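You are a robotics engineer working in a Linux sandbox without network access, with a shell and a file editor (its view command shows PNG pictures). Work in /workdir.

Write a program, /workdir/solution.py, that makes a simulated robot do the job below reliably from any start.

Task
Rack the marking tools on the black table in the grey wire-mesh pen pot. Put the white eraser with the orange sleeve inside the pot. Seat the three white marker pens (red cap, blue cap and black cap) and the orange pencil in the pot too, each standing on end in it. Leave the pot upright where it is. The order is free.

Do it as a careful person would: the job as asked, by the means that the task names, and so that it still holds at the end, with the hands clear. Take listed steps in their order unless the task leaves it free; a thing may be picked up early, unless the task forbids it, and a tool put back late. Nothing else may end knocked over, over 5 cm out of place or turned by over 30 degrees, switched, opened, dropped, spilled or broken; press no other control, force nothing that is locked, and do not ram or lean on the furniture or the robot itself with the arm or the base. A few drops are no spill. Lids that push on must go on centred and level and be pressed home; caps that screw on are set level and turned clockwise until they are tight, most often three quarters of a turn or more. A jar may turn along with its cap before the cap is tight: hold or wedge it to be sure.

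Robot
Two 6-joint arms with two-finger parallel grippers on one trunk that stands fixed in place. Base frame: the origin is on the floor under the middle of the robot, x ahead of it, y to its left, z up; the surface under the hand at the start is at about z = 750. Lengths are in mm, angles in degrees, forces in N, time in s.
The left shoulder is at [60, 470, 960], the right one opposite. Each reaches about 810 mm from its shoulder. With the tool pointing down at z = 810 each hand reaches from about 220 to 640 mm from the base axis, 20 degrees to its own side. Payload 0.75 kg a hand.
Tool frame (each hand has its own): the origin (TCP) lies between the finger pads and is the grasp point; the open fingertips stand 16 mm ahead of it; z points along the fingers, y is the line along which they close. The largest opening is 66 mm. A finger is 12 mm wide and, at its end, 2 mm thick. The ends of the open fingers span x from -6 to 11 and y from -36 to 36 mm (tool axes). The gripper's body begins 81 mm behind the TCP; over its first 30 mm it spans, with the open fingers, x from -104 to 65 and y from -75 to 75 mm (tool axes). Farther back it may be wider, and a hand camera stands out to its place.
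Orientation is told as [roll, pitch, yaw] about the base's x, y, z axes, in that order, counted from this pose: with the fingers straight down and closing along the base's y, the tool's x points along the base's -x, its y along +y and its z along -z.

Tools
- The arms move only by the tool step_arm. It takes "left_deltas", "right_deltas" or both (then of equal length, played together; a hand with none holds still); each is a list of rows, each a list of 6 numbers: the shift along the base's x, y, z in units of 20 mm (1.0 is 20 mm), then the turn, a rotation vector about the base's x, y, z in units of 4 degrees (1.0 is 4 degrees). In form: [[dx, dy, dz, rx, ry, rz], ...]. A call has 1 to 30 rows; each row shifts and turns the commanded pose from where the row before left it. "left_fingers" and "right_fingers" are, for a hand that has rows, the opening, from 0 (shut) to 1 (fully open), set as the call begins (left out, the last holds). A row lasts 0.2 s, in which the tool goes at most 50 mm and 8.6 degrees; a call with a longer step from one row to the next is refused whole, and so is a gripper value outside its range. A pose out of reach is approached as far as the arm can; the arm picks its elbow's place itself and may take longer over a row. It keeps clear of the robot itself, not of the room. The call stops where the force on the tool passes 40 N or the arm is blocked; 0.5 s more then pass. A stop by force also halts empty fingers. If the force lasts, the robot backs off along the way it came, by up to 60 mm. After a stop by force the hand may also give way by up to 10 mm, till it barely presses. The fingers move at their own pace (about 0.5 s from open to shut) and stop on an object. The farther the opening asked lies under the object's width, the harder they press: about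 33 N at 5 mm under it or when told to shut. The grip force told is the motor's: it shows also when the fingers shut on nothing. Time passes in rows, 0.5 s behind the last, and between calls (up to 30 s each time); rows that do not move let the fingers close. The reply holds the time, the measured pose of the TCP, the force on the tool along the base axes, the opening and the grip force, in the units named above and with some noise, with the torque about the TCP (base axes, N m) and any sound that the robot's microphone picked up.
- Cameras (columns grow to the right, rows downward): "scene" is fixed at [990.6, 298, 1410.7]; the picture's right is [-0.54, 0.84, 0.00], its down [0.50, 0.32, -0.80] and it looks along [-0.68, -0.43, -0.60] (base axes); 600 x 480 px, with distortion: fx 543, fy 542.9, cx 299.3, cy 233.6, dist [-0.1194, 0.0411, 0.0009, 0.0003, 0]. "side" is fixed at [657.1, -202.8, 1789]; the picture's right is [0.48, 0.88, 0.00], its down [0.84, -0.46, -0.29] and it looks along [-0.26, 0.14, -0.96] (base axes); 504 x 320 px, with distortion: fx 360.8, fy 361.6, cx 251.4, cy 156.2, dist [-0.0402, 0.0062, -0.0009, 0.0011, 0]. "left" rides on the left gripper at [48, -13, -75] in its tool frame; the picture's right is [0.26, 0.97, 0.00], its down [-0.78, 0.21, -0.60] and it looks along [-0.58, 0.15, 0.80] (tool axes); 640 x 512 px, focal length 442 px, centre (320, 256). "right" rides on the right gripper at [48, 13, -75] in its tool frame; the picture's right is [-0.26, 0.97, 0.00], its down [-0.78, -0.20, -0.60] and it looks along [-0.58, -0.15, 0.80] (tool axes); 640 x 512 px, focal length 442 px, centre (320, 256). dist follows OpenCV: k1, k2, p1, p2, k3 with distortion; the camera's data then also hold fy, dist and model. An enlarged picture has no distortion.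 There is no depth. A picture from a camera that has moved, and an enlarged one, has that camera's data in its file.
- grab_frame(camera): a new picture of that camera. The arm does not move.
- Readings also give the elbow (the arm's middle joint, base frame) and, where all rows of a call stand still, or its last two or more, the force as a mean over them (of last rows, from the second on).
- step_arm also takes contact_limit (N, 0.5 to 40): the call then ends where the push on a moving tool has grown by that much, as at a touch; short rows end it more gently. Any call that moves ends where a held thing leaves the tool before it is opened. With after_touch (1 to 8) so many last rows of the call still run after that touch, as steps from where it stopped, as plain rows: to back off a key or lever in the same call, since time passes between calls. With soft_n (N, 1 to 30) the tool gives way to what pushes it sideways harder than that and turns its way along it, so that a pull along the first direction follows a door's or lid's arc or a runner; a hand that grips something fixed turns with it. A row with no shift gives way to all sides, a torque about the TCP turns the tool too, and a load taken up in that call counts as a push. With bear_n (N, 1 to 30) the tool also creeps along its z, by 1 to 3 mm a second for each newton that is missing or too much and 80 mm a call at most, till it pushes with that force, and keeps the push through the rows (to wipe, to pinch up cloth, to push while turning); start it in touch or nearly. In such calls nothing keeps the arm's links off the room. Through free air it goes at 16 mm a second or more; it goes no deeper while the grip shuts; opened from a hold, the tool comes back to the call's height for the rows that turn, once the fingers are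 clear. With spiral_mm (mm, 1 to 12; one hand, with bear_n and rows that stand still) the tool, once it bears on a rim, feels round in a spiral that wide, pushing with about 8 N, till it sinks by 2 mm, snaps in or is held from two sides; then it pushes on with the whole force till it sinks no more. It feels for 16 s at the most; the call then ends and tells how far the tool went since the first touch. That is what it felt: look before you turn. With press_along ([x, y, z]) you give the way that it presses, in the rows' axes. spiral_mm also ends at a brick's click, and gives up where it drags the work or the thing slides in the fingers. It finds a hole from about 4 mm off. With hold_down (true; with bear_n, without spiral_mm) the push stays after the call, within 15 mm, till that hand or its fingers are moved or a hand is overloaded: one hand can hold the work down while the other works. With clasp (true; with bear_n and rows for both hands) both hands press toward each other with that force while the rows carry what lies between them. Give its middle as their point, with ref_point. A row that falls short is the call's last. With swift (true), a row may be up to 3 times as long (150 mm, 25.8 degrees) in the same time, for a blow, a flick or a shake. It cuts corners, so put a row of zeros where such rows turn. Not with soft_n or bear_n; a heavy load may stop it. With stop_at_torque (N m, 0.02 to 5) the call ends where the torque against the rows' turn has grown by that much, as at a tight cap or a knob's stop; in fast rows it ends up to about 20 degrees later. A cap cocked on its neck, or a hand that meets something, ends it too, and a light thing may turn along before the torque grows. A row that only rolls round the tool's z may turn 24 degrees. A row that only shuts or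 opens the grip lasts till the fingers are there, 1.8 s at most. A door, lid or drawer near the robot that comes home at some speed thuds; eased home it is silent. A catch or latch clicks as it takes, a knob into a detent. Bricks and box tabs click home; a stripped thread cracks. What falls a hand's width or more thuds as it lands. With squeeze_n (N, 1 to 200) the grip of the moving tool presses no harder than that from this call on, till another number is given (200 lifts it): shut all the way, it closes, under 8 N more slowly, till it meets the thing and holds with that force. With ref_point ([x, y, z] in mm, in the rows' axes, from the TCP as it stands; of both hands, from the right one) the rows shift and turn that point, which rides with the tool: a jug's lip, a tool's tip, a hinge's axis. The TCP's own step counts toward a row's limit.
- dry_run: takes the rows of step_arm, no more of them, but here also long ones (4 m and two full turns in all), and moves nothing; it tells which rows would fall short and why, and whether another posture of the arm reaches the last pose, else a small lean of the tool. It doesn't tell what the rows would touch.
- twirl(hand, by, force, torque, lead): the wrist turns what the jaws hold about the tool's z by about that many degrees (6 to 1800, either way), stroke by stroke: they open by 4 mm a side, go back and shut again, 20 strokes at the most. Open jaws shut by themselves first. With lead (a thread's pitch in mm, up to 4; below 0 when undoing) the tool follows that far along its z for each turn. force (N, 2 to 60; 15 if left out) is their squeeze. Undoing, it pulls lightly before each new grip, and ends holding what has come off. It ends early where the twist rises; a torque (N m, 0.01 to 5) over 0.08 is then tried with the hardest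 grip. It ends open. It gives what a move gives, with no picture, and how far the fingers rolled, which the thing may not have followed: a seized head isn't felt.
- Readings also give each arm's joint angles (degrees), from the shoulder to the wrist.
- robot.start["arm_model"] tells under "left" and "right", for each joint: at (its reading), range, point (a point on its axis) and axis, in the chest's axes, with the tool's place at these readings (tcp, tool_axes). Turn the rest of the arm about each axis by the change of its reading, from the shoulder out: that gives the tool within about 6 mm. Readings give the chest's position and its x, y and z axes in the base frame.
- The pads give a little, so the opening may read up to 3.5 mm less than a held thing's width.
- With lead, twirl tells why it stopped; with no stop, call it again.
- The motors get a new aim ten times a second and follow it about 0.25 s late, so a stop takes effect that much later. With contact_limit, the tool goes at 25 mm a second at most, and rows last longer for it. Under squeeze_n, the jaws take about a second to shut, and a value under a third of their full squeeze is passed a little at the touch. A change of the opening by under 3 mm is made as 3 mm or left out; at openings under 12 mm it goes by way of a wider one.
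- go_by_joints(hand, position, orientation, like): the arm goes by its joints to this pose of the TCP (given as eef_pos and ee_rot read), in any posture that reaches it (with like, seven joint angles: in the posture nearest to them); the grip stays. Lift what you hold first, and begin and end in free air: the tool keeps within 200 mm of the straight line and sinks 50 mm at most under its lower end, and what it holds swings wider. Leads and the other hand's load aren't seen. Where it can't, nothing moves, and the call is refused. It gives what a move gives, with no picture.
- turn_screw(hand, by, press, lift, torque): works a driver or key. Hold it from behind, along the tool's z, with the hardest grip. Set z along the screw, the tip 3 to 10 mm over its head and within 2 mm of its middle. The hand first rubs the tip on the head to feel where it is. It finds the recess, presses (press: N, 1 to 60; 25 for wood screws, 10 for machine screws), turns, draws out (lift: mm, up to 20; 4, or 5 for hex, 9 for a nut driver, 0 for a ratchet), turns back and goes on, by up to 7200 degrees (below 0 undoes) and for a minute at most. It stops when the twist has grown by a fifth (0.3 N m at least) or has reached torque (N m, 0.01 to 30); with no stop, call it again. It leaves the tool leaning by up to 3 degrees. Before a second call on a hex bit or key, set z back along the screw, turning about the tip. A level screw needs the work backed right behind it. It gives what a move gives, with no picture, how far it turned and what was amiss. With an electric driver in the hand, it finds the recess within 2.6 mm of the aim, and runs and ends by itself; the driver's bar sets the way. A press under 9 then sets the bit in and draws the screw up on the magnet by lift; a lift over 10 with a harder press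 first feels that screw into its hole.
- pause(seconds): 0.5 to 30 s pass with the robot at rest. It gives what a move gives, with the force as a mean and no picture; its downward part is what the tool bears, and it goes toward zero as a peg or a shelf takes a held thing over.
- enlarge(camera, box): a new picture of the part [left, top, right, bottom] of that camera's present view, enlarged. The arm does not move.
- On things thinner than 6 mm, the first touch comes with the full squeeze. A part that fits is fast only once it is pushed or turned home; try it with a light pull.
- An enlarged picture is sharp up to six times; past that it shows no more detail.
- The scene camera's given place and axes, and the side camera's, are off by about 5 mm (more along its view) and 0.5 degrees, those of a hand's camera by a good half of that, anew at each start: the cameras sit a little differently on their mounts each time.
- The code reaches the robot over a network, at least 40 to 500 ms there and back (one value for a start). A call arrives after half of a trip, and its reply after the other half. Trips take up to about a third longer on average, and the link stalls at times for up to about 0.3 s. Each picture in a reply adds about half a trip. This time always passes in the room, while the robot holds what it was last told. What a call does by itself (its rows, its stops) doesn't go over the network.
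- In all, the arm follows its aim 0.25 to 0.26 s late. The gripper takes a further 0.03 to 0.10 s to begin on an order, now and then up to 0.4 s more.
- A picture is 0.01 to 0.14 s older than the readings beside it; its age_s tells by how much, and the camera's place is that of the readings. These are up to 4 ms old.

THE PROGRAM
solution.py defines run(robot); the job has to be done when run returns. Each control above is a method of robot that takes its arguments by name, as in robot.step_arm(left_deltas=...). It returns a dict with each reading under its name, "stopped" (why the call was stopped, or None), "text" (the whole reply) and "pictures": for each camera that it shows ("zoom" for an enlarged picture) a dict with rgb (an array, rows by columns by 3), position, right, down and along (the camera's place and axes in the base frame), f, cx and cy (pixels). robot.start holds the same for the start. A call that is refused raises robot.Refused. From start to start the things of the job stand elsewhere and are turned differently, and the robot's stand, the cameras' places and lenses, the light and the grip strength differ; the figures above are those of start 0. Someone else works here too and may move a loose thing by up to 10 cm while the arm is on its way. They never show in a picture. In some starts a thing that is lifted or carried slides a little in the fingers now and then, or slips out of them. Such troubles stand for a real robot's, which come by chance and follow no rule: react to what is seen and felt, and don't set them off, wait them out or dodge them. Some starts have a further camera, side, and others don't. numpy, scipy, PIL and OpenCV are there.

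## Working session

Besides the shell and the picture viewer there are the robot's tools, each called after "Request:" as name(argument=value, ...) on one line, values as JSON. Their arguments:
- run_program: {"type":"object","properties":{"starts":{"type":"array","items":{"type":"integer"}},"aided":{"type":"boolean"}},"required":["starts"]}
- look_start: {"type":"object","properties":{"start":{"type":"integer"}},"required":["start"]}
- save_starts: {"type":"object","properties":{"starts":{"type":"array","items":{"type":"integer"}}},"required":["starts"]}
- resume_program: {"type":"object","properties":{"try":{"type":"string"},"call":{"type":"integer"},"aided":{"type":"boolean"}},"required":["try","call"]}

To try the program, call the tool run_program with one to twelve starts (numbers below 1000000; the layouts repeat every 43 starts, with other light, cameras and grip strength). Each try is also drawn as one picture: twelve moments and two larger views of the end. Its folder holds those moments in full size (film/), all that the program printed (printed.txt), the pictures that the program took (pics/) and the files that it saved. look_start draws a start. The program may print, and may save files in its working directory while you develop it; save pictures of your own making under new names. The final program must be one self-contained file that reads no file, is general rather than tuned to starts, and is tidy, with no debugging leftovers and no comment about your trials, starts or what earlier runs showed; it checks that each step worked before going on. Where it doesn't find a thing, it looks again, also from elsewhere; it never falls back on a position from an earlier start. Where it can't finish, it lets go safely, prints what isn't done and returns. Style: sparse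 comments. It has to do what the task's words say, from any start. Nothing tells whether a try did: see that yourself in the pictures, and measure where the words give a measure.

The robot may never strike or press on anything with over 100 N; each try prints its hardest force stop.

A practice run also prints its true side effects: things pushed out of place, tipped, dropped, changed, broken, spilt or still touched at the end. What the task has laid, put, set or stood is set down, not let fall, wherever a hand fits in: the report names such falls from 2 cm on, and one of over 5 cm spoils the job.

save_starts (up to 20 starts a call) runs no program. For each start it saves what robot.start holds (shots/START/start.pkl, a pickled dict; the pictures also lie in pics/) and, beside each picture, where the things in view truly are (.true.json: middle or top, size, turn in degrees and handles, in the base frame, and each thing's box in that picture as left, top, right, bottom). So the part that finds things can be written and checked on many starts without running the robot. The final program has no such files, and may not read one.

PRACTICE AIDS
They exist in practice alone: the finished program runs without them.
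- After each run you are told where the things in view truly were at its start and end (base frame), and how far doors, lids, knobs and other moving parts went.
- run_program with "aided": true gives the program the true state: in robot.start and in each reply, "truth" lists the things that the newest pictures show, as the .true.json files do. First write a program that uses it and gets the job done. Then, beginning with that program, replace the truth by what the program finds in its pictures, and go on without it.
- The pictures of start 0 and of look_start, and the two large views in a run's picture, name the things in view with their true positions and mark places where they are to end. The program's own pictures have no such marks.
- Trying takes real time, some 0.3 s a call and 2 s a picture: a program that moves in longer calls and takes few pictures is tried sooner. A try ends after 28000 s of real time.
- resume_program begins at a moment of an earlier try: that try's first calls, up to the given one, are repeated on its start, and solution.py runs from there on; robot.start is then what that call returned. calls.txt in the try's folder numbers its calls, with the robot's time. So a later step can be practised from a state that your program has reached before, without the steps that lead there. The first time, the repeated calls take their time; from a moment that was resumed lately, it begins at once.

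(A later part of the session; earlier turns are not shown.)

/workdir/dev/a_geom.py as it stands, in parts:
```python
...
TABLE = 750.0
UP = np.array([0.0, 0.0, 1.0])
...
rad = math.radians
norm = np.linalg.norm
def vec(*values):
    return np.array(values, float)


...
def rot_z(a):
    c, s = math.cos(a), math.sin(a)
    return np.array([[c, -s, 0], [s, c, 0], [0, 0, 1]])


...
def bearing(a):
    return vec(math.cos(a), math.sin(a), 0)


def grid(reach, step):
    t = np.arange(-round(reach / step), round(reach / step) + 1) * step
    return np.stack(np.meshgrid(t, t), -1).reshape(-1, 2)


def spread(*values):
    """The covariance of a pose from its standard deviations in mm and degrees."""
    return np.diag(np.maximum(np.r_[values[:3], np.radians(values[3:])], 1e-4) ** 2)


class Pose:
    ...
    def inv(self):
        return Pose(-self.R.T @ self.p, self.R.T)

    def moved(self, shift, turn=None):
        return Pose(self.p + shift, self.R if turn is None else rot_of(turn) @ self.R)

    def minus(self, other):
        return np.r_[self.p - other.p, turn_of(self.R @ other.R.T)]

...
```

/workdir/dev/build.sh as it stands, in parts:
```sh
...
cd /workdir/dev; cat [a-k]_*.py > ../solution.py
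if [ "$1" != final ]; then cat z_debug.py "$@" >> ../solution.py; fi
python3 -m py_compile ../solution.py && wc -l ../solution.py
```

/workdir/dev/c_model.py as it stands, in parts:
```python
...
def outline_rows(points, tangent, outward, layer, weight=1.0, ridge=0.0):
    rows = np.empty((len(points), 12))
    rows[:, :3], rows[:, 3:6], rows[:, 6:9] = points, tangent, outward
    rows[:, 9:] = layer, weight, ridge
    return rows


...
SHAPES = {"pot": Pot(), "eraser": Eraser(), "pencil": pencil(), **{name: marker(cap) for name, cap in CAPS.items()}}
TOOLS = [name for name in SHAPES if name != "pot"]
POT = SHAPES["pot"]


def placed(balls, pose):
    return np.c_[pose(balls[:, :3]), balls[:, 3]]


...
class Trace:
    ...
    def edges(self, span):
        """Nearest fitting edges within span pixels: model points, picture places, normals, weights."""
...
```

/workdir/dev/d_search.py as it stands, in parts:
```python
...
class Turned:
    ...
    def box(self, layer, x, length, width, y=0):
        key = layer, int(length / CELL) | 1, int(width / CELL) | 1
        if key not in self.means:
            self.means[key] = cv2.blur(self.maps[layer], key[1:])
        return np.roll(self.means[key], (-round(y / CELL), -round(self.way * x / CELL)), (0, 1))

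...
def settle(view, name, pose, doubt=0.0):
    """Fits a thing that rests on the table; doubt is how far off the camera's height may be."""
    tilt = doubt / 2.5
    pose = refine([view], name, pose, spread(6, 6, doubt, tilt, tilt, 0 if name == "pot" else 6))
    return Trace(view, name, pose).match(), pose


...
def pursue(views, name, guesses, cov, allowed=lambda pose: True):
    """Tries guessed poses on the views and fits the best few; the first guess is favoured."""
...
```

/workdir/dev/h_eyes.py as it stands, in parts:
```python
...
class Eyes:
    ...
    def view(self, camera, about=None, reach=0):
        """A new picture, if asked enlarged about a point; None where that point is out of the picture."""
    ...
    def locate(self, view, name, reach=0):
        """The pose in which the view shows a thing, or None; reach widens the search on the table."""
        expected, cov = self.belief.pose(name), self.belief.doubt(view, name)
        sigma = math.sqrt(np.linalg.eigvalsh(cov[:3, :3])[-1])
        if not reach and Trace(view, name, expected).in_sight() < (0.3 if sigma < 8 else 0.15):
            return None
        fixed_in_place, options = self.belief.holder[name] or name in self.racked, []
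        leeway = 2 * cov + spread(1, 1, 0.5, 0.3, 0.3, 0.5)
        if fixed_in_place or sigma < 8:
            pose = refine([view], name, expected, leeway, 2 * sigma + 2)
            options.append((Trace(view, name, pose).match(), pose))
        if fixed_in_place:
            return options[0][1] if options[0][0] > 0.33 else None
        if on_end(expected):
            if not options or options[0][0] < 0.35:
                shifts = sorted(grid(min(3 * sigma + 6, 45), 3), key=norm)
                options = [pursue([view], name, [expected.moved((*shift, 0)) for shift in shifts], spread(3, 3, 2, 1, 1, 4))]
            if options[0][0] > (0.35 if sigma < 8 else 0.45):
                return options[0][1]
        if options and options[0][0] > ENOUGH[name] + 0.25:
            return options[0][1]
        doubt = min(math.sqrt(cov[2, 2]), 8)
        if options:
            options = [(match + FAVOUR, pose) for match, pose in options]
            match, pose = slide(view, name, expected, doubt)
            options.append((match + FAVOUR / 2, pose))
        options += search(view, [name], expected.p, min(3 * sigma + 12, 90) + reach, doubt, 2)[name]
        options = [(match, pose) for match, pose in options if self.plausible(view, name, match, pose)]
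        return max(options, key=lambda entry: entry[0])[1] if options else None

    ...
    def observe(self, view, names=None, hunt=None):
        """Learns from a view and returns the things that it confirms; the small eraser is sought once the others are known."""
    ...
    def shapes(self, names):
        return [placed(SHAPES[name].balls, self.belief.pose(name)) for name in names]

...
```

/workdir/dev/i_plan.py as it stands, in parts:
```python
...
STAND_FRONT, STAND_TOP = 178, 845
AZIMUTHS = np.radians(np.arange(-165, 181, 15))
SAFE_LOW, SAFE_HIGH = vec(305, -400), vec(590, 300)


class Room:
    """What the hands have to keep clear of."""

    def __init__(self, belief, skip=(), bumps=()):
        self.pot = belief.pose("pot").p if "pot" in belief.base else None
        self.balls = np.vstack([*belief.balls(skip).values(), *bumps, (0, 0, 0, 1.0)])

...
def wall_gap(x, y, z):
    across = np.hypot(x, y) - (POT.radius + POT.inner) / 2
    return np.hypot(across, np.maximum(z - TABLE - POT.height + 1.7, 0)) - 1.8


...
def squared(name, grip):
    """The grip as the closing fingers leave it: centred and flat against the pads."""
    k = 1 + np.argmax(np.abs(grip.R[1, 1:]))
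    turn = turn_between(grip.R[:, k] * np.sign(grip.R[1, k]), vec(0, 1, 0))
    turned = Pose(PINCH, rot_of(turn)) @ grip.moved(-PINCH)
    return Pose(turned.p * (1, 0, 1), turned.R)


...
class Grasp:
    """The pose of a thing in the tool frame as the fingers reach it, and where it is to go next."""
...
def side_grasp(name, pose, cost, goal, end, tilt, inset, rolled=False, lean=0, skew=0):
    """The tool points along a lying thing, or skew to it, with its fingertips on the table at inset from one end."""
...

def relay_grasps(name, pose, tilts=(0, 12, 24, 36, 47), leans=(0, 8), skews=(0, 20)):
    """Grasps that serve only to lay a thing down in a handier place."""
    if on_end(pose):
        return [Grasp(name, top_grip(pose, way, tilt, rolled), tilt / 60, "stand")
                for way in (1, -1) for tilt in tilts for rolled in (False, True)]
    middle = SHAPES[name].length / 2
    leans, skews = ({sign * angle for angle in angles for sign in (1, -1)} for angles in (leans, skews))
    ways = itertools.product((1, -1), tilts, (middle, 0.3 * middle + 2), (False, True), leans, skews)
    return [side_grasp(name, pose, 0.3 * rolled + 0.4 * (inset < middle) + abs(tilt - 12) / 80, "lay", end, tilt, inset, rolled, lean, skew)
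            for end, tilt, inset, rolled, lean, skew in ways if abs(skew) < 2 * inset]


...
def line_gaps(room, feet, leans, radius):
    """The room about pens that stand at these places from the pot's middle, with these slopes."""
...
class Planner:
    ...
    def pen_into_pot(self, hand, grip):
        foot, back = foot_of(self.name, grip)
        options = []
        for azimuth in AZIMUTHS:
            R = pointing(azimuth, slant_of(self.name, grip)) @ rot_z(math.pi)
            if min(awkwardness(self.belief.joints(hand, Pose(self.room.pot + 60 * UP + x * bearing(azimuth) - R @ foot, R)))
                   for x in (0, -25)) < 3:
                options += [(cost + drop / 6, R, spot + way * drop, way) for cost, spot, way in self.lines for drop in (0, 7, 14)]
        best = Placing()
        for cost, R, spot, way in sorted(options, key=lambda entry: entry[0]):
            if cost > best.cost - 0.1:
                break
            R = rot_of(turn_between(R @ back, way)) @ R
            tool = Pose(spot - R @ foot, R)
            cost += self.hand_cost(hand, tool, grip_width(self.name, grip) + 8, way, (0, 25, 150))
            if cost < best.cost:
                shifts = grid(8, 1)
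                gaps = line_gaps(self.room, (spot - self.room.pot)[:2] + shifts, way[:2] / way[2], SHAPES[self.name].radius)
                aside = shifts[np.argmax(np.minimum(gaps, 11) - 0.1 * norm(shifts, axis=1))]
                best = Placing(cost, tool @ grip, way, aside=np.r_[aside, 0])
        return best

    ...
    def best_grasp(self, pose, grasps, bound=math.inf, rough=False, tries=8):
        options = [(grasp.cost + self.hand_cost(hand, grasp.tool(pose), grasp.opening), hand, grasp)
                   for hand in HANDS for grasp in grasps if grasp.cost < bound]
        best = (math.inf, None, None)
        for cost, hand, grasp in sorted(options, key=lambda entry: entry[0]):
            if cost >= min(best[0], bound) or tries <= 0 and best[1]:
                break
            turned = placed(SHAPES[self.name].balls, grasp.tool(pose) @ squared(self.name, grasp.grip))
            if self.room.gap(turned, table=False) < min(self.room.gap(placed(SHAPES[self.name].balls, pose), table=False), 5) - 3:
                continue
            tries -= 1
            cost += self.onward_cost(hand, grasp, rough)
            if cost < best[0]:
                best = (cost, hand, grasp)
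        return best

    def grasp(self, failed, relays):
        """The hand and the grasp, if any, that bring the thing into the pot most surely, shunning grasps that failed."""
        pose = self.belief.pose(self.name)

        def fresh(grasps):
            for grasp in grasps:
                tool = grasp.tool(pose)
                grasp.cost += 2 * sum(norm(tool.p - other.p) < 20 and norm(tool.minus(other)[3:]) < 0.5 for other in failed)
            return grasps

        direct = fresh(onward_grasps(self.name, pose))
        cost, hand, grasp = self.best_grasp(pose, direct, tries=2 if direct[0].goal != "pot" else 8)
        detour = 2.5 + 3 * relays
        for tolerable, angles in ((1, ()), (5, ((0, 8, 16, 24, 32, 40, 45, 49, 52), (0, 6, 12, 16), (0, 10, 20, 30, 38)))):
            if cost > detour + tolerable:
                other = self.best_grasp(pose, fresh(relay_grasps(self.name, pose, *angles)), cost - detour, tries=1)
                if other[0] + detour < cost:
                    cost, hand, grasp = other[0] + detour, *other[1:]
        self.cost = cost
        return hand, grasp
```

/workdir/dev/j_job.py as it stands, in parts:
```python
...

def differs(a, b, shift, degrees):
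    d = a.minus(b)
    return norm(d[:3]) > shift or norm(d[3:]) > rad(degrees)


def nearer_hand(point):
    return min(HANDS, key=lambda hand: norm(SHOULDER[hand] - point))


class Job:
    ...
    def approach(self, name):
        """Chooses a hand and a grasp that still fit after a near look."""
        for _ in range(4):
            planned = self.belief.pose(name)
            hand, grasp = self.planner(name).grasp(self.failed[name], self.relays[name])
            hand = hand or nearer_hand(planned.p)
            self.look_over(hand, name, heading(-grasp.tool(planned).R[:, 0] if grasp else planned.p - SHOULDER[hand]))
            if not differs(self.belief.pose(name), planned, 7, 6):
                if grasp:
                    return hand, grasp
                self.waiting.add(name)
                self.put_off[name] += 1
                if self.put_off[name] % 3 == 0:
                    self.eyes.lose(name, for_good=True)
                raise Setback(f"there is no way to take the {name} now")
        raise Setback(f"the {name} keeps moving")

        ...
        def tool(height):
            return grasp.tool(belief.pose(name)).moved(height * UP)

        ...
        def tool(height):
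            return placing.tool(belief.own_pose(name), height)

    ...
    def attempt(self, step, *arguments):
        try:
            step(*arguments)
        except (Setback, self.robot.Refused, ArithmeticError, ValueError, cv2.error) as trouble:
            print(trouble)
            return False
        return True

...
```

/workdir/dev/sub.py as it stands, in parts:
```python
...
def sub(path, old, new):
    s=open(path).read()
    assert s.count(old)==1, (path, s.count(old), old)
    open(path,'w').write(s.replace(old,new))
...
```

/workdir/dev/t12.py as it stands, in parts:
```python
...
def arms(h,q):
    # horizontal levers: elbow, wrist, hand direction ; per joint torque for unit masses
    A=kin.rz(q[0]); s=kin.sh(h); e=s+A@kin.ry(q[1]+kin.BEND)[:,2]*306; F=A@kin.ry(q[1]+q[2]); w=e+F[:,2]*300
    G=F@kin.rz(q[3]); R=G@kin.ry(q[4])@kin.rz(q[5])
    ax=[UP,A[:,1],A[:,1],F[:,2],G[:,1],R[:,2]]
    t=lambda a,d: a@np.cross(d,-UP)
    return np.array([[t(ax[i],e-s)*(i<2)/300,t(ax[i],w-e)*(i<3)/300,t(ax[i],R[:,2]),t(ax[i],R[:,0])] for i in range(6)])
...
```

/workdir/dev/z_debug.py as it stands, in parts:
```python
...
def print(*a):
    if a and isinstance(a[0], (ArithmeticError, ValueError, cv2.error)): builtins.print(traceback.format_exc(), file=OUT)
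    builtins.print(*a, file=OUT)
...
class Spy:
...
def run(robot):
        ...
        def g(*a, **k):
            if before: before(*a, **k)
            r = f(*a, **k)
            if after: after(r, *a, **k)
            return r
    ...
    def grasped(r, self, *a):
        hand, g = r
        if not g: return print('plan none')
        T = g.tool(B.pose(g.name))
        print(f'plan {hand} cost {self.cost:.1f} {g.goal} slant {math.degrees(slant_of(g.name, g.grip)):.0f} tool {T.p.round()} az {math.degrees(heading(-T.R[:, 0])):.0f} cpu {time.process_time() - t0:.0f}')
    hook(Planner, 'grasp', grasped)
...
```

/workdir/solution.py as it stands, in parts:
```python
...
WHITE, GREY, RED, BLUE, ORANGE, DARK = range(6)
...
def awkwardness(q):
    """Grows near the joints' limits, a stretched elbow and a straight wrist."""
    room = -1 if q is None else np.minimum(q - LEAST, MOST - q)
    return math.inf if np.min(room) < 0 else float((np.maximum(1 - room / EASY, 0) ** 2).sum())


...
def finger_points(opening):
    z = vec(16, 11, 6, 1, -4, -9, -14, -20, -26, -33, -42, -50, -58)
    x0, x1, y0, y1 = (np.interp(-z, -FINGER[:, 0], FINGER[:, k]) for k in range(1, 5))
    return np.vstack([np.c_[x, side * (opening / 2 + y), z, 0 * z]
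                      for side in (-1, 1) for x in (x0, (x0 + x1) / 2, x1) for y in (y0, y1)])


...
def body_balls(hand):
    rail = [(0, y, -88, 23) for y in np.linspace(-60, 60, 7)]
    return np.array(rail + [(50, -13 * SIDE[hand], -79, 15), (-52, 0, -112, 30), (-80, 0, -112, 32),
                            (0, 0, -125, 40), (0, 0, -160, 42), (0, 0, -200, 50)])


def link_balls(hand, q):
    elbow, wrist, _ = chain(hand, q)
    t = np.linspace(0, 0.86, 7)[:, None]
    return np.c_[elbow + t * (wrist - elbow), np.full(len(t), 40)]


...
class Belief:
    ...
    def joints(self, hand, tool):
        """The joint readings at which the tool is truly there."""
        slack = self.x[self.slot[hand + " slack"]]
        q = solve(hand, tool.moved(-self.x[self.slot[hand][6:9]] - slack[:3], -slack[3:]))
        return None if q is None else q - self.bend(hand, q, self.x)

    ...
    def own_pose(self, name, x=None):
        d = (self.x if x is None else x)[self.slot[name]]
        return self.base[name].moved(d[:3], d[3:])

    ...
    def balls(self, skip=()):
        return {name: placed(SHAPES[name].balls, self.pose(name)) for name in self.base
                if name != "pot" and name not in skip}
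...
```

View /workdir/runs/019_start130/film.png

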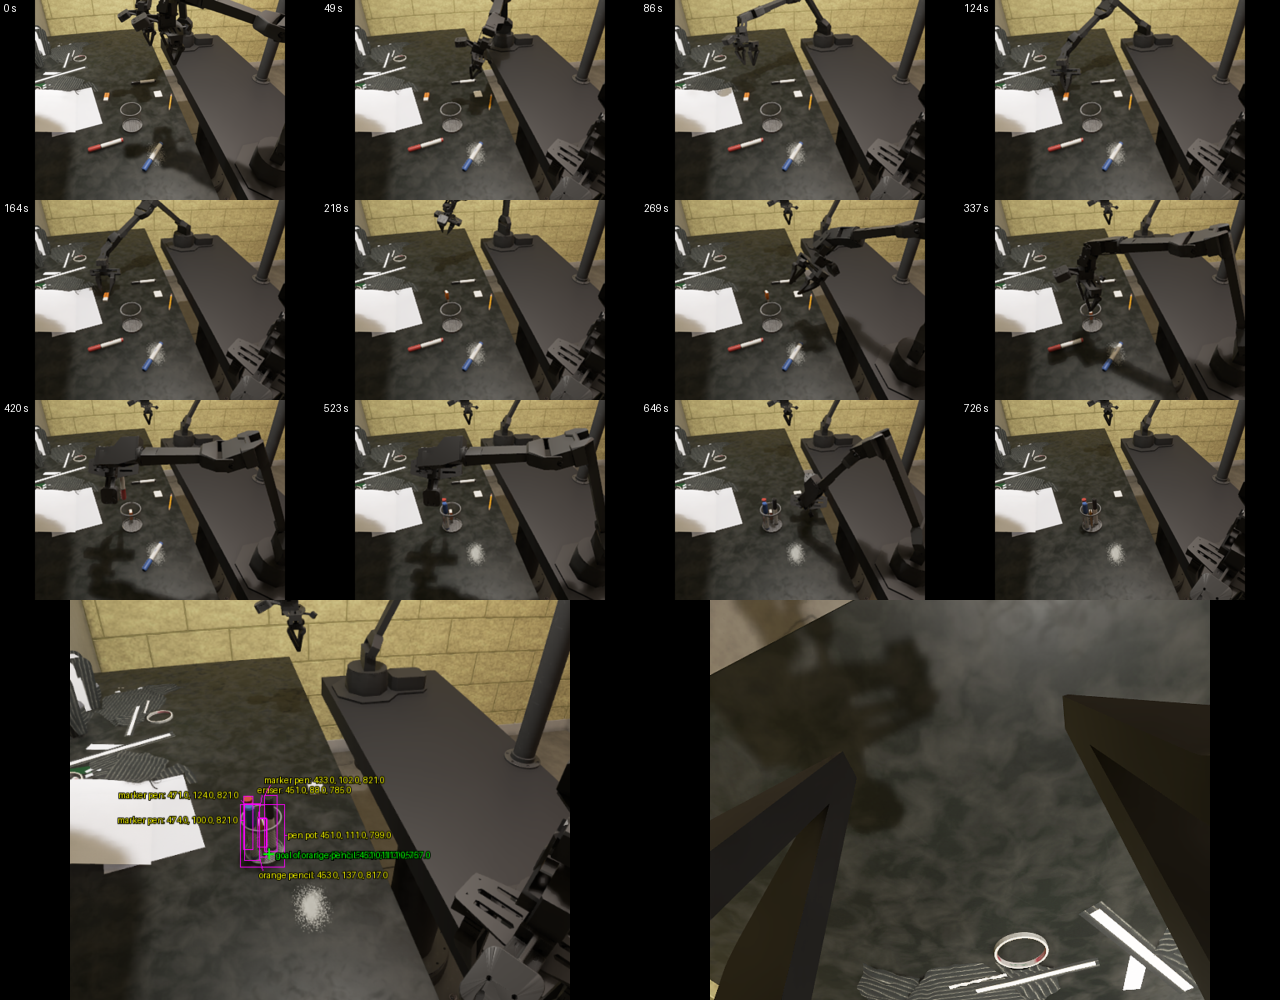

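```bash
cd /workdir/dev && cat a_geom.py e_kin.py; sed -n 1,150p d_search.py; cat [a-k]_*.py | awk 'length>125{print NR": "length}' | wc -l; cat [a-k]_*.py | awk 'length>132'
```

```text
import copy
import itertools
import math

import cv2
import numpy as np
from scipy.spatial.distance import cdist
from scipy.spatial.transform import Rotation

TABLE = 750.0
UP = np.array([0.0, 0.0, 1.0])
DOWN = np.diag([-1.0, 1.0, -1.0])
HANDS = ("left", "right")
rad = math.radians
norm = np.linalg.norm


def vec(*values):
    return np.array(values, float)


def unit(v):
    return v / (norm(v, axis=-1, keepdims=True) + 1e-12)


def rot_y(a):
    c, s = math.cos(a), math.sin(a)
    return np.array([[c, 0, s], [0, 1, 0], [-s, 0, c]])


def rot_z(a):
    c, s = math.cos(a), math.sin(a)
    return np.array([[c, -s, 0], [s, c, 0], [0, 0, 1]])


def rot_of(v):
    return cv2.Rodrigues(np.asarray(v, float))[0]


def turn_of(R):
    v = vec(R[2, 1] - R[1, 2], R[0, 2] - R[2, 0], R[1, 0] - R[0, 1]) / 2
    s, c = math.sqrt(v @ v), (R[0, 0] + R[1, 1] + R[2, 2] - 1) / 2
    return v * math.atan2(s, c) / max(s, 1e-15) if c > -0.9 else Rotation.from_matrix(R).as_rotvec()


def turn_between(a, b):
    axis = np.cross(a, b)
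    return unit(axis) * math.atan2(norm(axis), a @ b)


def heading(v):
    return math.atan2(v[1], v[0])


def wrap(a):
    return (a + math.pi) % (2 * math.pi) - math.pi


def bearing(a):
    return vec(math.cos(a), math.sin(a), 0)


def grid(reach, step):
    t = np.arange(-round(reach / step), round(reach / step) + 1) * step
    return np.stack(np.meshgrid(t, t), -1).reshape(-1, 2)


def spread(*values):
    """The covariance of a pose from its standard deviations in mm and degrees."""
    return np.diag(np.maximum(np.r_[values[:3], np.radians(values[3:])], 1e-4) ** 2)


class Pose:
    def __init__(self, p=(0, 0, 0), R=None):
        self.p = np.array(p, float)
        self.R = np.eye(3) if R is None else R

    def __matmul__(self, other):
        return Pose(self.p + self.R @ other.p, self.R @ other.R)

    def __call__(self, points):
        return np.asarray(points, float) @ self.R.T + self.p

    def inv(self):
        return Pose(-self.R.T @ self.p, self.R.T)

    def moved(self, shift, turn=None):
        return Pose(self.p + shift, self.R if turn is None else rot_of(turn) @ self.R)

    def minus(self, other):
        return np.r_[self.p - other.p, turn_of(self.R @ other.R.T)]

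    def toward(self, other, share):
        d = other.minus(self) * share
        return self.moved(d[:3], d[3:])




# ---------------------------------------------------------------- arm geometry

UPPER, FORE, HAND, BEND = 305.9, 300.0, 199.7, rad(11.25)
SIDE = {"left": 1, "right": -1}
SHOULDER = {hand: vec(60, 470 * side, 960) for hand, side in SIDE.items()}
LEAST = np.radians([-170, -98, 39, -168, 16, -168])
MOST = np.radians([170, 68.5, 165, 168, 121, 168])
EASY = np.radians([10, 10, 20, 25, 20, 25])


def chain(hand, q):
    """Elbow, wrist and tool pose."""
    waist = rot_z(q[0])
    elbow = SHOULDER[hand] + UPPER * (waist @ rot_y(q[1] + BEND)[:, 2])
    fore = waist @ rot_y(q[1] + q[2])
    wrist = elbow + FORE * fore[:, 2]
    R = fore @ rot_z(q[3]) @ rot_y(q[4]) @ rot_z(q[5])
    return elbow, wrist, Pose(wrist + HAND * R[:, 2], R)


def solve(hand, tool):
    x, y, z = tool.p - HAND * tool.R[:, 2] - SHOULDER[hand]
    d = math.sqrt(x * x + y * y + z * z)
    if not 60 < d < UPPER + FORE:
        return None
    waist, line = math.atan2(y, x), math.atan2(math.hypot(x, y), z)
    above = math.acos((UPPER ** 2 + d * d - FORE ** 2) / (2 * UPPER * d))
    below = math.acos((FORE ** 2 + d * d - UPPER ** 2) / (2 * FORE * d))
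    M = (rot_z(waist) @ rot_y(line + below)).T @ tool.R
    return vec(waist, line - above - BEND, above + below + BEND, math.atan2(M[1, 2], M[0, 2]),
               math.atan2(math.hypot(M[0, 2], M[1, 2]), M[2, 2]), math.atan2(M[2, 1], -M[2, 0]))


def awkwardness(q):
    """Grows near the joints' limits, a stretched elbow and a straight wrist."""
    room = -1 if q is None else np.minimum(q - LEAST, MOST - q)
    return math.inf if np.min(room) < 0 else float((np.maximum(1 - room / EASY, 0) ** 2).sum())


def loads(q):
    """The levers by which gravity bends each joint."""
    sp, cp = math.sin(q[1] + q[2]), math.cos(q[1] + q[2])
    s4, c4, s5, c5 = math.sin(q[3]), math.cos(q[3]), math.sin(q[4]), math.cos(q[4])
    shoulder = 0.95 * math.sin(q[1] + BEND) + 0.7 * sp + 0.4 * (cp * c4 * s5 + sp * c5)
    return vec(0, shoulder, sp, -sp * s4 * s5, cp * s5 + c4 * sp * c5, 0)


def pointing(azimuth, tilt):
    return rot_z(azimuth) @ rot_y(-tilt) @ DOWN


def finger_points(opening):
    z = vec(16, 11, 6, 1, -4, -9, -14, -20, -26, -33, -42, -50, -58)
    x0, x1, y0, y1 = (np.interp(-z, -FINGER[:, 0], FINGER[:, k]) for k in range(1, 5))
    return np.vstack([np.c_[x, side * (opening / 2 + y), z, 0 * z]
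                      for side in (-1, 1) for x in (x0, (x0 + x1) / 2, x1) for y in (y0, y1)])


def finger_balls(opening):
    return np.array([(2, side * (opening / 2 + y), z, r) for side in (-1, 1)
                     for y, z, r in ((2, 10, 7), (6, -4, 12), (13, -24, 19), (17, -48, 27))])


def body_balls(hand):
    rail = [(0, y, -88, 23) for y in np.linspace(-60, 60, 7)]
    return np.array(rail + [(50, -13 * SIDE[hand], -79, 15), (-52, 0, -112, 30), (-80, 0, -112, 32),
                            (0, 0, -125, 40), (0, 0, -160, 42), (0, 0, -200, 50)])


def link_balls(hand, q):
    elbow, wrist, _ = chain(hand, q)
    t = np.linspace(0, 0.86, 7)[:, None]
    return np.c_[elbow + t * (wrist - elbow), np.full(len(t), 40)]


# ---------------------------------------------------------------- searching the table

AREA_MIDDLE, AREA_HALF = vec(480, 0), vec(350, 680)
HANDY_MIDDLE, HANDY_HALF = vec(465, 0), vec(255, 440)
CELL = 2.0


def plan_view(view, centre, half, z):
    """The picture laid on the level z, in a box about centre."""
    x, y = (c + np.arange(-int(h / CELL), int(h / CELL) + 1) * CELL for c, h in zip(centre, half))
    points = np.stack(np.broadcast_arrays(x[None], y[:, None], z), -1)
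    uv = view.pixels(points)
    zoom = view.scale(np.r_[centre, z]) * CELL
    rgb = cv2.GaussianBlur(view.rgb, (0, 0), min(0.4 * zoom, 2)) if zoom > 1.5 else view.rgb
    seen = view.shows(uv) & ((points - view.pose.p) @ view.pose.R[:, 2] > 30)
    return sample(rgb, uv), seen, points[..., :2]


def pot_places(view, centre, half, count):
    total = 0
    for z, share in ((97.6, 1.0), (10.8, 0.6)):
        rgb, seen, points = plan_view(view, centre, half + 50, TABLE + z)
        level = np.log(rgb.mean(2) + 12)
        thin = cv2.morphologyEx(level, cv2.MORPH_TOPHAT, np.ones((7, 7), np.uint8))
        r = np.hypot(*grid(50, CELL).T).reshape(51, 51)
        ring, beside = np.exp(-((r - 39.3) / 1.8) ** 2), np.exp(-((r - 47) / 2.5) ** 2)
        kernel = (ring / ring.sum() - beside / beside.sum()).astype(np.float32)
        total = total + share * cv2.filter2D(np.minimum(thin, 0.45) * seen, -1, kernel)
    total, points, out = total[25:-25, 25:-25], points[25:-25, 25:-25], []
    for _ in range(count):
        at = points[np.unravel_index(np.argmax(total), total.shape)]
        out.append(lying("pot", *at, 0))
        total[norm(points - at, axis=-1) < 14] = -9
    return out


class Turned:
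    """Plan views turned so that things at one angle lie along their rows."""

    def __init__(self, maps, degrees):
        h, w = maps[0].shape
        c, s = abs(math.cos(rad(degrees))), abs(math.sin(rad(degrees)))
        size = (int(w * c + h * s), int(w * s + h * c))
        self.warp = cv2.getRotationMatrix2D((w / 2, h / 2), degrees, 1)
        self.warp[:, 2] += (size[0] - w) / 2, (size[1] - h) / 2
        self.maps = [cv2.warpAffine(m, self.warp, size, borderMode=cv2.BORDER_REPLICATE) for m in maps]
        self.size, self.means, self.way = (w, h), {}, 1

    def box(self, layer, x, length, width, y=0):
        key = layer, int(length / CELL) | 1, int(width / CELL) | 1
        if key not in self.means:
            self.means[key] = cv2.blur(self.maps[layer], key[1:])
        return np.roll(self.means[key], (-round(y / CELL), -round(self.way * x / CELL)), (0, 1))

    def stripe(self, layer, x, length, width, beside, full):
        out = np.maximum(self.box(layer, x, length, width, beside), self.box(layer, x, length, width, -beside))
        return np.minimum((self.box(layer, x, length, width) - out) / full, 1)

    def likeness(self, name):
        box, stripe = self.box, self.stripe
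        if name == "pencil":
            parts = [stripe(ORANGE, x, 22, 2, 10, 0.6) for x in (-37, -12, 12, 37)]
            beyond = np.maximum(box(ORANGE, 70, 12, 2), box(ORANGE, -62, 12, 2))
            score = 0.5 * np.min(parts, 0) + 0.5 * np.mean(parts, 0) - 0.2 * beyond
        else:
            barrel = np.sort([stripe(WHITE, x, 24, 6, 18, 0.7) for x in (-45, -20, 4)], 0)
            ends = np.minimum(box(WHITE, 8, 14, 6) - box(WHITE, 30, 14, 6), box(WHITE, -49, 14, 6) - box(WHITE, -69, 14, 6))
            score = 0.3 * barrel[0] + 0.18 * barrel[1] + 0.12 * barrel[2] + 0.4 * np.minimum(ends, 1)
            cap = stripe(CAPS[name], 44, 38, 6, 18, 1.0 if name == "black marker" else 0.5)
            on_paper = np.min([box(WHITE, x, 24, 6) for x in (-45, -20, 4)], 0) - math.log(BRIGHT)
            score = np.maximum(score, 0.7 * np.minimum(cap, 4 * on_paper))
            if name == "black marker":
                tints = [stripe(layer, x, 34, 6, 18, 0.4) for layer in (RED, BLUE) for x in (44, -85)]
                score -= 0.5 * np.maximum(np.max(tints, 0), 0)
            else:
                score = np.minimum(0.5 * (score + cap), 2 * cap)
        return cv2.warpAffine(score, self.warp, self.size, flags=cv2.WARP_INVERSE_MAP | cv2.INTER_LINEAR)


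def lying_places(view, names, centre, half, count):
    rgb, seen, points = plan_view(view, centre, half + 90, TABLE + 7)
    if not seen.any():
        return {name: [] for name in names}
    stack = layers_of(rgb)
    level = stack[GREY] + 25
    maps = [np.log(stack[WHITE] + 15), np.log(level), *(stack[[RED, BLUE, ORANGE]] / level), -np.log(level)]
    maps = [np.where(seen, m, np.median(m[seen])).astype(np.float32) for m in maps]
    best = {name: (np.full(seen.shape, -9, np.float32), np.zeros(seen.shape)) for name in names}
    for degrees in range(0, 180, 5):
        turned = Turned(maps, degrees)
        for turned.way in (1, -1):
            for name, (top, yaw) in best.items():
                score = turned.likeness(name)
                yaw[score > top] = rad(degrees) + (turned.way < 0) * math.pi
                np.maximum(top, score, out=top)
    out = {name: [] for name in names}
    for name, (top, yaw) in best.items():
        top, yaw, at = (a[45:-45, 45:-45] for a in (top, yaw, points))
        for _ in range(count):
            k = np.unravel_index(np.argmax(top), top.shape)
            if top[k] > 0.15:
                out[name].append(lying(name, *at[k], yaw[k]))
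            offset = np.abs((at - at[k]) @ rot_z(yaw[k])[:2, :2])
            top[(offset[..., 0] < 0.5 * SHAPES[name].length) & (offset[..., 1] < 14)] = -9
    return out


def eraser_places(view, centre, half, count):
    """For each patch of orange, the best few ways in which the eraser may rest there."""
    rgb, seen, points = plan_view(view, centre, half, TABLE + 10)
    stack = layers_of(rgb)
    orange = (stack[ORANGE] / (stack[GREY] + 25) * seen).clip(0, 0.6)
    patch = cv2.blur(cv2.erode(orange, np.ones((3, 3))), (7, 7)) - cv2.morphologyEx(orange, cv2.MORPH_OPEN, np.ones((23, 23)))
    postures = (np.eye(3), rot_of((math.pi / 2, 0, 0)), rot_y(math.pi / 2), rot_y(-math.pi / 2))
    out = []
    for _ in range(count):
        k = np.unravel_index(np.argmax(patch), patch.shape)
        near = norm(points - points[k], axis=-1) < 36
        if patch[k] > 0.08:
            ray = vec(*np.average(points[near], 0, np.minimum(orange[near], 0.9 * patch[k]) ** 4), TABLE + 10) - view.pose.p
            out.append([])
            for posture in postures:
                guesses = [resting("eraser", Pose(R=rot_z(yaw) @ posture)) for yaw in np.radians(np.arange(0, 360, 12))]
                sleeves = [guess(vec(-11.5, 0, 0)) for guess in guesses]
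                guesses = [guess.moved(view.pose.p + ray * (sleeve[2] - view.pose.p[2]) / ray[2] - sleeve)
                           for guess, sleeve in zip(guesses, sleeves)]
                out[-1] += sorted(guesses, key=lambda guess: -agreement([view], "eraser", guess, 2.5))[:2]
        patch[near] = -9
    return out


def twin(name, pose):
    """The pose end for end that is easily mistaken for this one."""
    return pose @ Pose(({"black marker": -41.0, "pencil": -1.5}[name], 0, 0), rot_z(math.pi))


def strip(view, pose, x0, x1, ys, name=None):
    """Colours along lines beside a thing's axis; with its name, only where nothing is in front."""
    side = unit(np.cross(pose.R[:, 0], pose.p - view.pose.p))
    points = pose.p + np.linspace(x0, x1, 12)[None, :, None] * pose.R[:, 0] + ys[:, None, None] * side
    uv = view.pixels(points)
    seen = view.shows(uv).all(0) & (not name or ~view.blocked(points.mean(0), name))
    return sample(view.rgb, uv)[:, seen] if seen.sum() > 5 else None


def right_way_round(view, name, pose):
    """Positive as far as the view speaks for this pose rather than its twin."""
    marks = []
14
    return [side_grasp(name, pose, 0.3 * rolled + 0.4 * (inset < middle) + abs(tilt - 12) / 80, "lay", end, tilt, inset, rolled, lean, skew)
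```

```bash
cd /workdir/dev && awk 'length>120{print FILENAME":"FNR": "$0}' [a-k]_*.py; python3 -m pyflakes --version 2>&1 | head -1; python3 -m pylint --version 2>&1 | head -1
```

```text
c_model.py:62:     parts = ((-30.3, 7.3, 11.2, 6.1, ORANGE, ()), (7.3, 30.8, 10.6, 5.6, WHITE, (1,)), (-30.8, -30.3, 10.6, 5.6, WHITE, (-1,)))
c_model.py:73:                 self.edges.append((points[0], faces, shown, [outline_rows(points, axes[k], n, layer) for n in faces[::-1]]))
d_search.py:69:             ends = np.minimum(box(WHITE, 8, 14, 6) - box(WHITE, 30, 14, 6), box(WHITE, -49, 14, 6) - box(WHITE, -69, 14, 6))
d_search.py:115:     patch = cv2.blur(cv2.erode(orange, np.ones((3, 3))), (7, 7)) - cv2.morphologyEx(orange, cv2.MORPH_OPEN, np.ones((23, 23)))
d_search.py:122:             ray = vec(*np.average(points[near], 0, np.minimum(orange[near], 0.9 * patch[k]) ** 4), TABLE + 10) - view.pose.p
d_search.py:192:         variants = [Pose((x, 0, 0)) for x in (-8, 0, 8)] if name == "pencil" else [Pose(), Pose((88, 0, 0), rot_z(math.pi))]
d_search.py:202:             pose = max((settle(view, name, pose, doubt) for pose in group), key=lambda e: e[0] + 0.07 * (e[1].R[2, 2] > 0.7))[1]
g_arm.py:48:         reply = self.robot.go_by_joints(hand=hand, position=tool.p.tolist(), orientation=angles.tolist(), like=like.tolist())
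g_arm.py:84:             self.trim[hand] = np.clip(trim + 0.25 * np.clip(q - self.belief.q[hand], -rad(0.8), rad(0.8)), -rad(1.5), rad(1.5))
h_eyes.py:146:                 options = [pursue([view], name, [expected.moved((*shift, 0)) for shift in shifts], spread(3, 3, 2, 1, 1, 4))]
h_eyes.py:189:         """Learns from a view and returns the things that it confirms; the small eraser is sought once the others are known."""
h_eyes.py:193:             return self.observe(view, [name for name in names if name != "eraser"], hunt) | self.observe(view, ["eraser"], hunt)
h_eyes.py:302:         return any([self.observe(view, ["pot"]) for view in views]) or any(self.observe(view, ["pot"], "pot") for view in views)
h_eyes.py:308:         others = np.vstack([balls for other, balls in belief.balls([name]).items() if other in self.racked] + [[(0, 0, 0, 1)]])
i_plan.py:19:         gaps = [np.maximum(x - STAND_FRONT, z - STAND_TOP), np.maximum(np.hypot(x - 60, np.abs(y) - 470) - 100, z - 1000),
i_plan.py:125:     return Grasp(name, tool.inv() @ pose, cost + 1.5 * rise ** 3 + (skew / 30) ** 2 if holds else math.inf, goal, opening)
i_plan.py:154:     return [side_grasp(name, pose, 0.3 * rolled + 0.4 * (inset < middle) + abs(tilt - 12) / 80, "lay", end, tilt, inset, rolled, lean, skew)
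i_plan.py:159:     """Where a held thing is set down, the line along which it comes, and how far it keeps aside while it passes the rim."""
i_plan.py:184:     leans = np.array([(0, 0)] + [math.tan(rad(lean)) * bearing(rad(a))[:2] for lean in (4, 8, 12, 16) for a in range(0, 360, 30)])
i_plan.py:234:             body = self.room.gap(np.vstack([placed(body_balls(hand), raised), link_balls(hand, q)])) if tips > 1.5 else 0
i_plan.py:253:                 gap = (np.where((across > POT.inner) & (z < TABLE + POT.height), -9, wall_gap(across, 0, z)) - points[:, 3]).min()
i_plan.py:274:             if min(awkwardness(self.belief.joints(hand, Pose(self.room.pot + 60 * UP + x * bearing(azimuth) - R @ foot, R)))
i_plan.py:276:                 options += [(cost + drop / 6, R, spot + way * drop, way) for cost, spot, way in self.lines for drop in (0, 7, 14)]
i_plan.py:286:                 gaps = line_gaps(self.room, (spot - self.room.pot)[:2] + shifts, way[:2] / way[2], SHAPES[self.name].radius)
i_plan.py:310:                              (balls - SAFE_LOW).min(2) + 40, (SAFE_HIGH - balls).min(2) + 40], (0, 2)) - SHAPES[name].radius
i_plan.py:353:             if self.room.gap(turned, table=False) < min(self.room.gap(placed(SHAPES[self.name].balls, pose), table=False), 5) - 3:
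i_plan.py:362:         """The hand and the grasp, if any, that bring the thing into the pot most surely, shunning grasps that failed."""
i_plan.py:368:                 grasp.cost += 2 * sum(norm(tool.p - other.p) < 20 and norm(tool.minus(other)[3:]) < 0.5 for other in failed)
i_plan.py:374:         for tolerable, angles in ((1, ()), (5, ((0, 8, 16, 24, 32, 40, 45, 49, 52), (0, 6, 12, 16), (0, 10, 20, 30, 38)))):
j_job.py:70:         near = sorted((name for name in belief.base if name not in self.racked), key=lambda name: norm(belief.pose(name).p - handy))
j_job.py:348:             lowest = placed(np.vstack([finger_points(20), placed(SHAPES[name].balls, self.belief.own_pose(name))]), tool)
python3.13: No module named pyflakes
python3.13: No module named pylint
```

```bash
cd /workdir/dev && mkdir -p old/v19 && cp [a-k]_*.py z_debug.py old/v19/ && python3 - <<'EOF'
from sub import *
sub('a_geom.py','import copy\n','''"""Racks the eraser, the three markers and the pencil in the pen pot.

Things are found by fitting their outlines to the pictures, and the same fits tell how the soft arms truly stand.
Each thing is taken by one end, turned upright and lowered along a free line to the pot's floor."""

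import copy
''')
sub('c_model.py','''    parts = ((-30.3, 7.3, 11.2, 6.1, ORANGE, ()), (7.3, 30.8, 10.6, 5.6, WHITE, (1,)), (-30.8, -30.3, 10.6, 5.6, WHITE, (-1,)))
''','''    parts = ((-30.3, 7.3, 11.2, 6.1, ORANGE, ()),
             (7.3, 30.8, 10.6, 5.6, WHITE, (1,)),
             (-30.8, -30.3, 10.6, 5.6, WHITE, (-1,)))
''')
sub('c_model.py','''                self.edges.append((points[0], faces, shown, [outline_rows(points, axes[k], n, layer) for n in faces[::-1]]))
''','''                rows = [outline_rows(points, axes[k], n, layer) for n in faces[::-1]]
                self.edges.append((points[0], faces, shown, rows))
''')
sub('d_search.py','''            ends = np.minimum(box(WHITE, 8, 14, 6) - box(WHITE, 30, 14, 6), box(WHITE, -49, 14, 6) - box(WHITE, -69, 14, 6))
            score = 0.3 * barrel[0] + 0.18 * barrel[1] + 0.12 * barrel[2] + 0.4 * np.minimum(ends, 1)
''','''            steps = [box(WHITE, on, 14, 6) - box(WHITE, off, 14, 6) for on, off in ((8, 30), (-49, -69))]
            score = 0.3 * barrel[0] + 0.18 * barrel[1] + 0.12 * barrel[2] + 0.4 * np.minimum(np.min(steps, 0), 1)
''')
sub('d_search.py','''    patch = cv2.blur(cv2.erode(orange, np.ones((3, 3))), (7, 7)) - cv2.morphologyEx(orange, cv2.MORPH_OPEN, np.ones((23, 23)))
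''','''    ground = cv2.morphologyEx(orange, cv2.MORPH_OPEN, np.ones((23, 23)))
    patch = cv2.blur(cv2.erode(orange, np.ones((3, 3))), (7, 7)) - ground
''')
sub('d_search.py','''            ray = vec(*np.average(points[near], 0, np.minimum(orange[near], 0.9 * patch[k]) ** 4), TABLE + 10) - view.pose.p
''','''            middle = np.average(points[near], 0, np.minimum(orange[near], 0.9 * patch[k]) ** 4)
            ray = vec(*middle, TABLE + 10) - view.pose.p
''')
sub('d_search.py','''        variants = [Pose((x, 0, 0)) for x in (-8, 0, 8)] if name == "pencil" else [Pose(), Pose((88, 0, 0), rot_z(math.pi))]
''','''        if name == "pencil":
            variants = [Pose((x, 0, 0)) for x in (-8, 0, 8)]
        else:
            variants = [Pose(), Pose((88, 0, 0), rot_z(math.pi))]
''')
sub('d_search.py','''            pose = max((settle(view, name, pose, doubt) for pose in group), key=lambda e: e[0] + 0.07 * (e[1].R[2, 2] > 0.7))[1]
''','''            fits = [settle(view, name, pose, doubt) for pose in group]
            pose = max(fits, key=lambda entry: entry[0] + 0.07 * (entry[1].R[2, 2] > 0.7))[1]
''')
sub('g_arm.py','''        reply = self.robot.go_by_joints(hand=hand, position=tool.p.tolist(), orientation=angles.tolist(), like=like.tolist())
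''','''        reply = self.robot.go_by_joints(hand=hand, position=tool.p.tolist(), orientation=angles.tolist(),
                                        like=like.tolist())
''')
sub('g_arm.py','''            self.trim[hand] = np.clip(trim + 0.25 * np.clip(q - self.belief.q[hand], -rad(0.8), rad(0.8)), -rad(1.5), rad(1.5))
''','''            short = np.clip(q - self.belief.q[hand], -rad(0.8), rad(0.8))
            self.trim[hand] = np.clip(trim + 0.25 * short, -rad(1.5), rad(1.5))
''')
sub('h_eyes.py','''                shifts = sorted(grid(min(3 * sigma + 6, 45), 3), key=norm)
                options = [pursue([view], name, [expected.moved((*shift, 0)) for shift in shifts], spread(3, 3, 2, 1, 1, 4))]
''','''                guesses = [expected.moved((*shift, 0)) for shift in sorted(grid(min(3 * sigma + 6, 45), 3), key=norm)]
                options = [pursue([view], name, guesses, spread(3, 3, 2, 1, 1, 4))]
''')
sub('h_eyes.py','"""Learns from a view and returns the things that it confirms; the small eraser is sought once the others are known."""','"""Learns from a view and returns the things that it confirms; the small eraser is sought last."""')
sub('h_eyes.py','''            return self.observe(view, [name for name in names if name != "eraser"], hunt) | self.observe(view, ["eraser"], hunt)
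''','''            others = [name for name in names if name != "eraser"]
            return self.observe(view, others, hunt) | self.observe(view, ["eraser"], hunt)
''')
sub('h_eyes.py','''        return any([self.observe(view, ["pot"]) for view in views]) or any(self.observe(view, ["pot"], "pot") for view in views)
''','''        in_place = [self.observe(view, ["pot"]) for view in views]
        return any(in_place) or any(self.observe(view, ["pot"], "pot") for view in views)
''')
sub('h_eyes.py','''        others = np.vstack([balls for other, balls in belief.balls([name]).items() if other in self.racked] + [[(0, 0, 0, 1)]])
''','''        others = np.vstack([*self.shapes(other for other in self.racked if other != name), NO_BALL])
''')
sub('c_model.py','''POT = SHAPES["pot"]
''','''POT = SHAPES["pot"]
NO_BALL = vec(0, 0, 0, 1)
''')
sub('i_plan.py','*bumps, (0, 0, 0, 1.0)])','*bumps, NO_BALL])')
sub('i_plan.py','''        gaps = [np.maximum(x - STAND_FRONT, z - STAND_TOP), np.maximum(np.hypot(x - 60, np.abs(y) - 470) - 100, z - 1000),
''','''        gaps = [np.maximum(x - STAND_FRONT, z - STAND_TOP),
                np.maximum(np.hypot(x - 60, np.abs(y) - 470) - 100, z - 1000),
''')
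sub('i_plan.py','''    return Grasp(name, tool.inv() @ pose, cost + 1.5 * rise ** 3 + (skew / 30) ** 2 if holds else math.inf, goal, opening)
''','''    cost += 1.5 * rise ** 3 + (skew / 30) ** 2 if holds else math.inf
    return Grasp(name, tool.inv() @ pose, cost, goal, opening)
''')
sub('i_plan.py','''    return [side_grasp(name, pose, 0.3 * rolled + 0.4 * (inset < middle) + abs(tilt - 12) / 80, "lay", end, tilt, inset, rolled, lean, skew)
''','''    return [side_grasp(name, pose, 0.3 * rolled + 0.4 * (inset < middle) + abs(tilt - 12) / 80, "lay",
                       end, tilt, inset, rolled, lean, skew)
''')
sub('i_plan.py','"""Where a held thing is set down, the line along which it comes, and how far it keeps aside while it passes the rim."""','"""Where a held thing is set down, along which line it comes, and how far it keeps aside at the rim."""')
sub('i_plan.py','''    leans = np.array([(0, 0)] + [math.tan(rad(lean)) * bearing(rad(a))[:2] for lean in (4, 8, 12, 16) for a in range(0, 360, 30)])
''','''    leans = np.array([(0, 0)] + [math.tan(rad(lean)) * bearing(rad(a))[:2]
                                 for lean in (4, 8, 12, 16) for a in range(0, 360, 30)])
''')
sub('i_plan.py','''            body = self.room.gap(np.vstack([placed(body_balls(hand), raised), link_balls(hand, q)])) if tips > 1.5 else 0
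            if body < 6:
''','''            if tips <= 1.5:
                return math.inf
            body = self.room.gap(np.vstack([placed(body_balls(hand), raised), link_balls(hand, q)]))
            if body < 6:
''')
sub('i_plan.py','''                gap = (np.where((across > POT.inner) & (z < TABLE + POT.height), -9, wall_gap(across, 0, z)) - points[:, 3]).min()
''','''                outside = (across > POT.inner) & (z < TABLE + POT.height)
                gap = (np.where(outside, -9, wall_gap(across, 0, z)) - points[:, 3]).min()
''')
sub('i_plan.py','''            if min(awkwardness(self.belief.joints(hand, Pose(self.room.pot + 60 * UP + x * bearing(azimuth) - R @ foot, R)))
                   for x in (0, -25)) < 3:
                options += [(cost + drop / 6, R, spot + way * drop, way) for cost, spot, way in self.lines for drop in (0, 7, 14)]
''','''            tools = [Pose(self.room.pot + 60 * UP + x * bearing(azimuth) - R @ foot, R) for x in (0, -25)]
            if min(awkwardness(self.belief.joints(hand, tool)) for tool in tools) < 3:
                options += [(cost + drop / 6, R, spot + way * drop, way)
                            for cost, spot, way in self.lines for drop in (0, 7, 14)]
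''')
sub('i_plan.py','''                shifts = grid(8, 1)
                gaps = line_gaps(self.room, (spot - self.room.pot)[:2] + shifts, way[:2] / way[2], SHAPES[self.name].radius)
''','''                shifts, radius = grid(8, 1), SHAPES[self.name].radius
                gaps = line_gaps(self.room, (spot - self.room.pot)[:2] + shifts, way[:2] / way[2], radius)
''')
sub('i_plan.py','''                             (balls - SAFE_LOW).min(2) + 40, (SAFE_HIGH - balls).min(2) + 40], (0, 2)) - SHAPES[name].radius
''','''                             np.minimum(balls - SAFE_LOW, SAFE_HIGH - balls).min(2) + 40], (0, 2)) - SHAPES[name].radius
''')
sub('i_plan.py','''        best = (math.inf, None, None)
        for cost, hand, grasp in sorted''','''        best, balls = (math.inf, None, None), SHAPES[self.name].balls
        gap = min(self.room.gap(placed(balls, pose), table=False), 5)
        for cost, hand, grasp in sorted''')
sub('i_plan.py','''            turned = placed(SHAPES[self.name].balls, grasp.tool(pose) @ squared(self.name, grasp.grip))
            if self.room.gap(turned, table=False) < min(self.room.gap(placed(SHAPES[self.name].balls, pose), table=False), 5) - 3:
''','''            if self.room.gap(placed(balls, grasp.tool(pose) @ squared(self.name, grasp.grip)), table=False) < gap - 3:
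''')
sub('i_plan.py','"""The hand and the grasp, if any, that bring the thing into the pot most surely, shunning grasps that failed."""','"""The hand and the grasp, if any, that bring the thing into the pot most surely; failed grasps are shunned."""')
sub('i_plan.py','''                tool = grasp.tool(pose)
                grasp.cost += 2 * sum(norm(tool.p - other.p) < 20 and norm(tool.minus(other)[3:]) < 0.5 for other in failed)
''','''                grasp.cost += 2 * sum(not differs(grasp.tool(pose), other, 20, 29) for other in failed)
''')
sub('i_plan.py','''        for tolerable, angles in ((1, ()), (5, ((0, 8, 16, 24, 32, 40, 45, 49, 52), (0, 6, 12, 16), (0, 10, 20, 30, 38)))):
''','''        for tolerable, angles in ((1, USUAL_ANGLES), (5, ALL_ANGLES)):
''')
sub('i_plan.py','def relay_grasps(name, pose, tilts=(0, 12, 24, 36, 47), leans=(0, 8), skews=(0, 20)):','def relay_grasps(name, pose, tilts, leans, skews):')
sub('i_plan.py','''SAFE_LOW, SAFE_HIGH = vec(305, -400), vec(590, 300)
''','''SAFE_LOW, SAFE_HIGH = vec(305, -400), vec(590, 300)

# Tilts, leans and skews of the tool on a lying thing.
USUAL_ANGLES = (0, 12, 24, 36, 47), (0, 8), (0, 20)
ALL_ANGLES = (0, 8, 16, 24, 32, 40, 45, 49, 52), (0, 6, 12, 16), (0, 10, 20, 30, 38)
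''')
sub('i_plan.py','''        self.cost = cost
        return hand, grasp''','''        return hand, grasp''')
sub('j_job.py','''def differs(a, b, shift, degrees):
    d = a.minus(b)
    return norm(d[:3]) > shift or norm(d[3:]) > rad(degrees)


''','')
s=open('a_geom.py').read().rstrip('\n')+'''


def differs(a, b, shift, degrees):
    d = a.minus(b)
    return norm(d[:3]) > shift or norm(d[3:]) > rad(degrees)


'''
open('a_geom.py','w').write(s)
sub('j_job.py','''        near = sorted((name for name in belief.base if name not in self.racked), key=lambda name: norm(belief.pose(name).p - handy))
        target = np.mean([belief.pose(name).p for name in near[:2] + ["pot"]], 0)
''','''        places = [belief.pose(name).p for name in belief.base if name not in self.racked]
        target = np.mean(sorted(places, key=lambda place: norm(place - handy))[:2] + [belief.pose("pot").p], 0)
''')
sub('j_job.py','''            lowest = placed(np.vstack([finger_points(20), placed(SHAPES[name].balls, self.belief.own_pose(name))]), tool)
            self.attempt(self.arms.go, hand, tool.moved(UP * (TABLE - (lowest[:, 2] - lowest[:, 3]).min())), 20)
''','''            balls = np.vstack([placed(finger_points(20), tool), *self.eyes.shapes([name])])
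            self.attempt(self.arms.go, hand, tool.moved(UP * (TABLE - (balls[:, 2] - balls[:, 3]).min())), 20)
''')
sub('z_debug.py',"cost {self.cost:.1f} {g.goal}","cost {g.cost:.1f} {g.goal}")
EOF
./build.sh final; awk 'length>120' ../solution.py; python3 - <<'EOF'
import re
s=open('/workdir/solution.py').read()
print([m.start() for m in re.finditer(r'\n\n\n\n',s)], [l for l in re.findall(r'[^\n]\n\n?# -----[^\n]*',s)])
import ast,collections
t=ast.parse(s)
names=collections.Counter(n.id for n in ast.walk(t) if isinstance(n,ast.Name))+collections.Counter(n.attr for n in ast.walk(t) if isinstance(n,ast.Attribute))
for n in ast.walk(t):
    if isinstance(n,(ast.FunctionDef,ast.ClassDef)) and not names[n.name] and not n.name.startswith('__'): print('unused',n.name)
for n in t.body:
    if isinstance(n,ast.Assign):
        for x in ast.walk(n.targets[0]):
            if isinstance(x,ast.Name) and names[x.id]<2: print('unused const',x.id)
for f in ast.walk(t):
    if isinstance(f,ast.FunctionDef):
        st={n.id for n in ast.walk(f) if isinstance(n,ast.Name) and isinstance(n.ctx,ast.Store)}|{a.arg for a in f.args.args}
        ld={n.id for n in ast.walk(f) if isinstance(n,ast.Name) and isinstance(n.ctx,ast.Load)}
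        if st-ld-{'_','self'}: print(f.name,st-ld-{'_','self'})
at=collections.Counter((n.attr,type(n.ctx).__name__) for n in ast.walk(t) if isinstance(n,ast.Attribute))
print([a for (a,c) in at if c=='Store' and not at[(a,'Load')]])
EOF
```

```text
2189 ../solution.py
[47955] []
unused wrap
squared {'name'}
outline {'eye'}
[]
```

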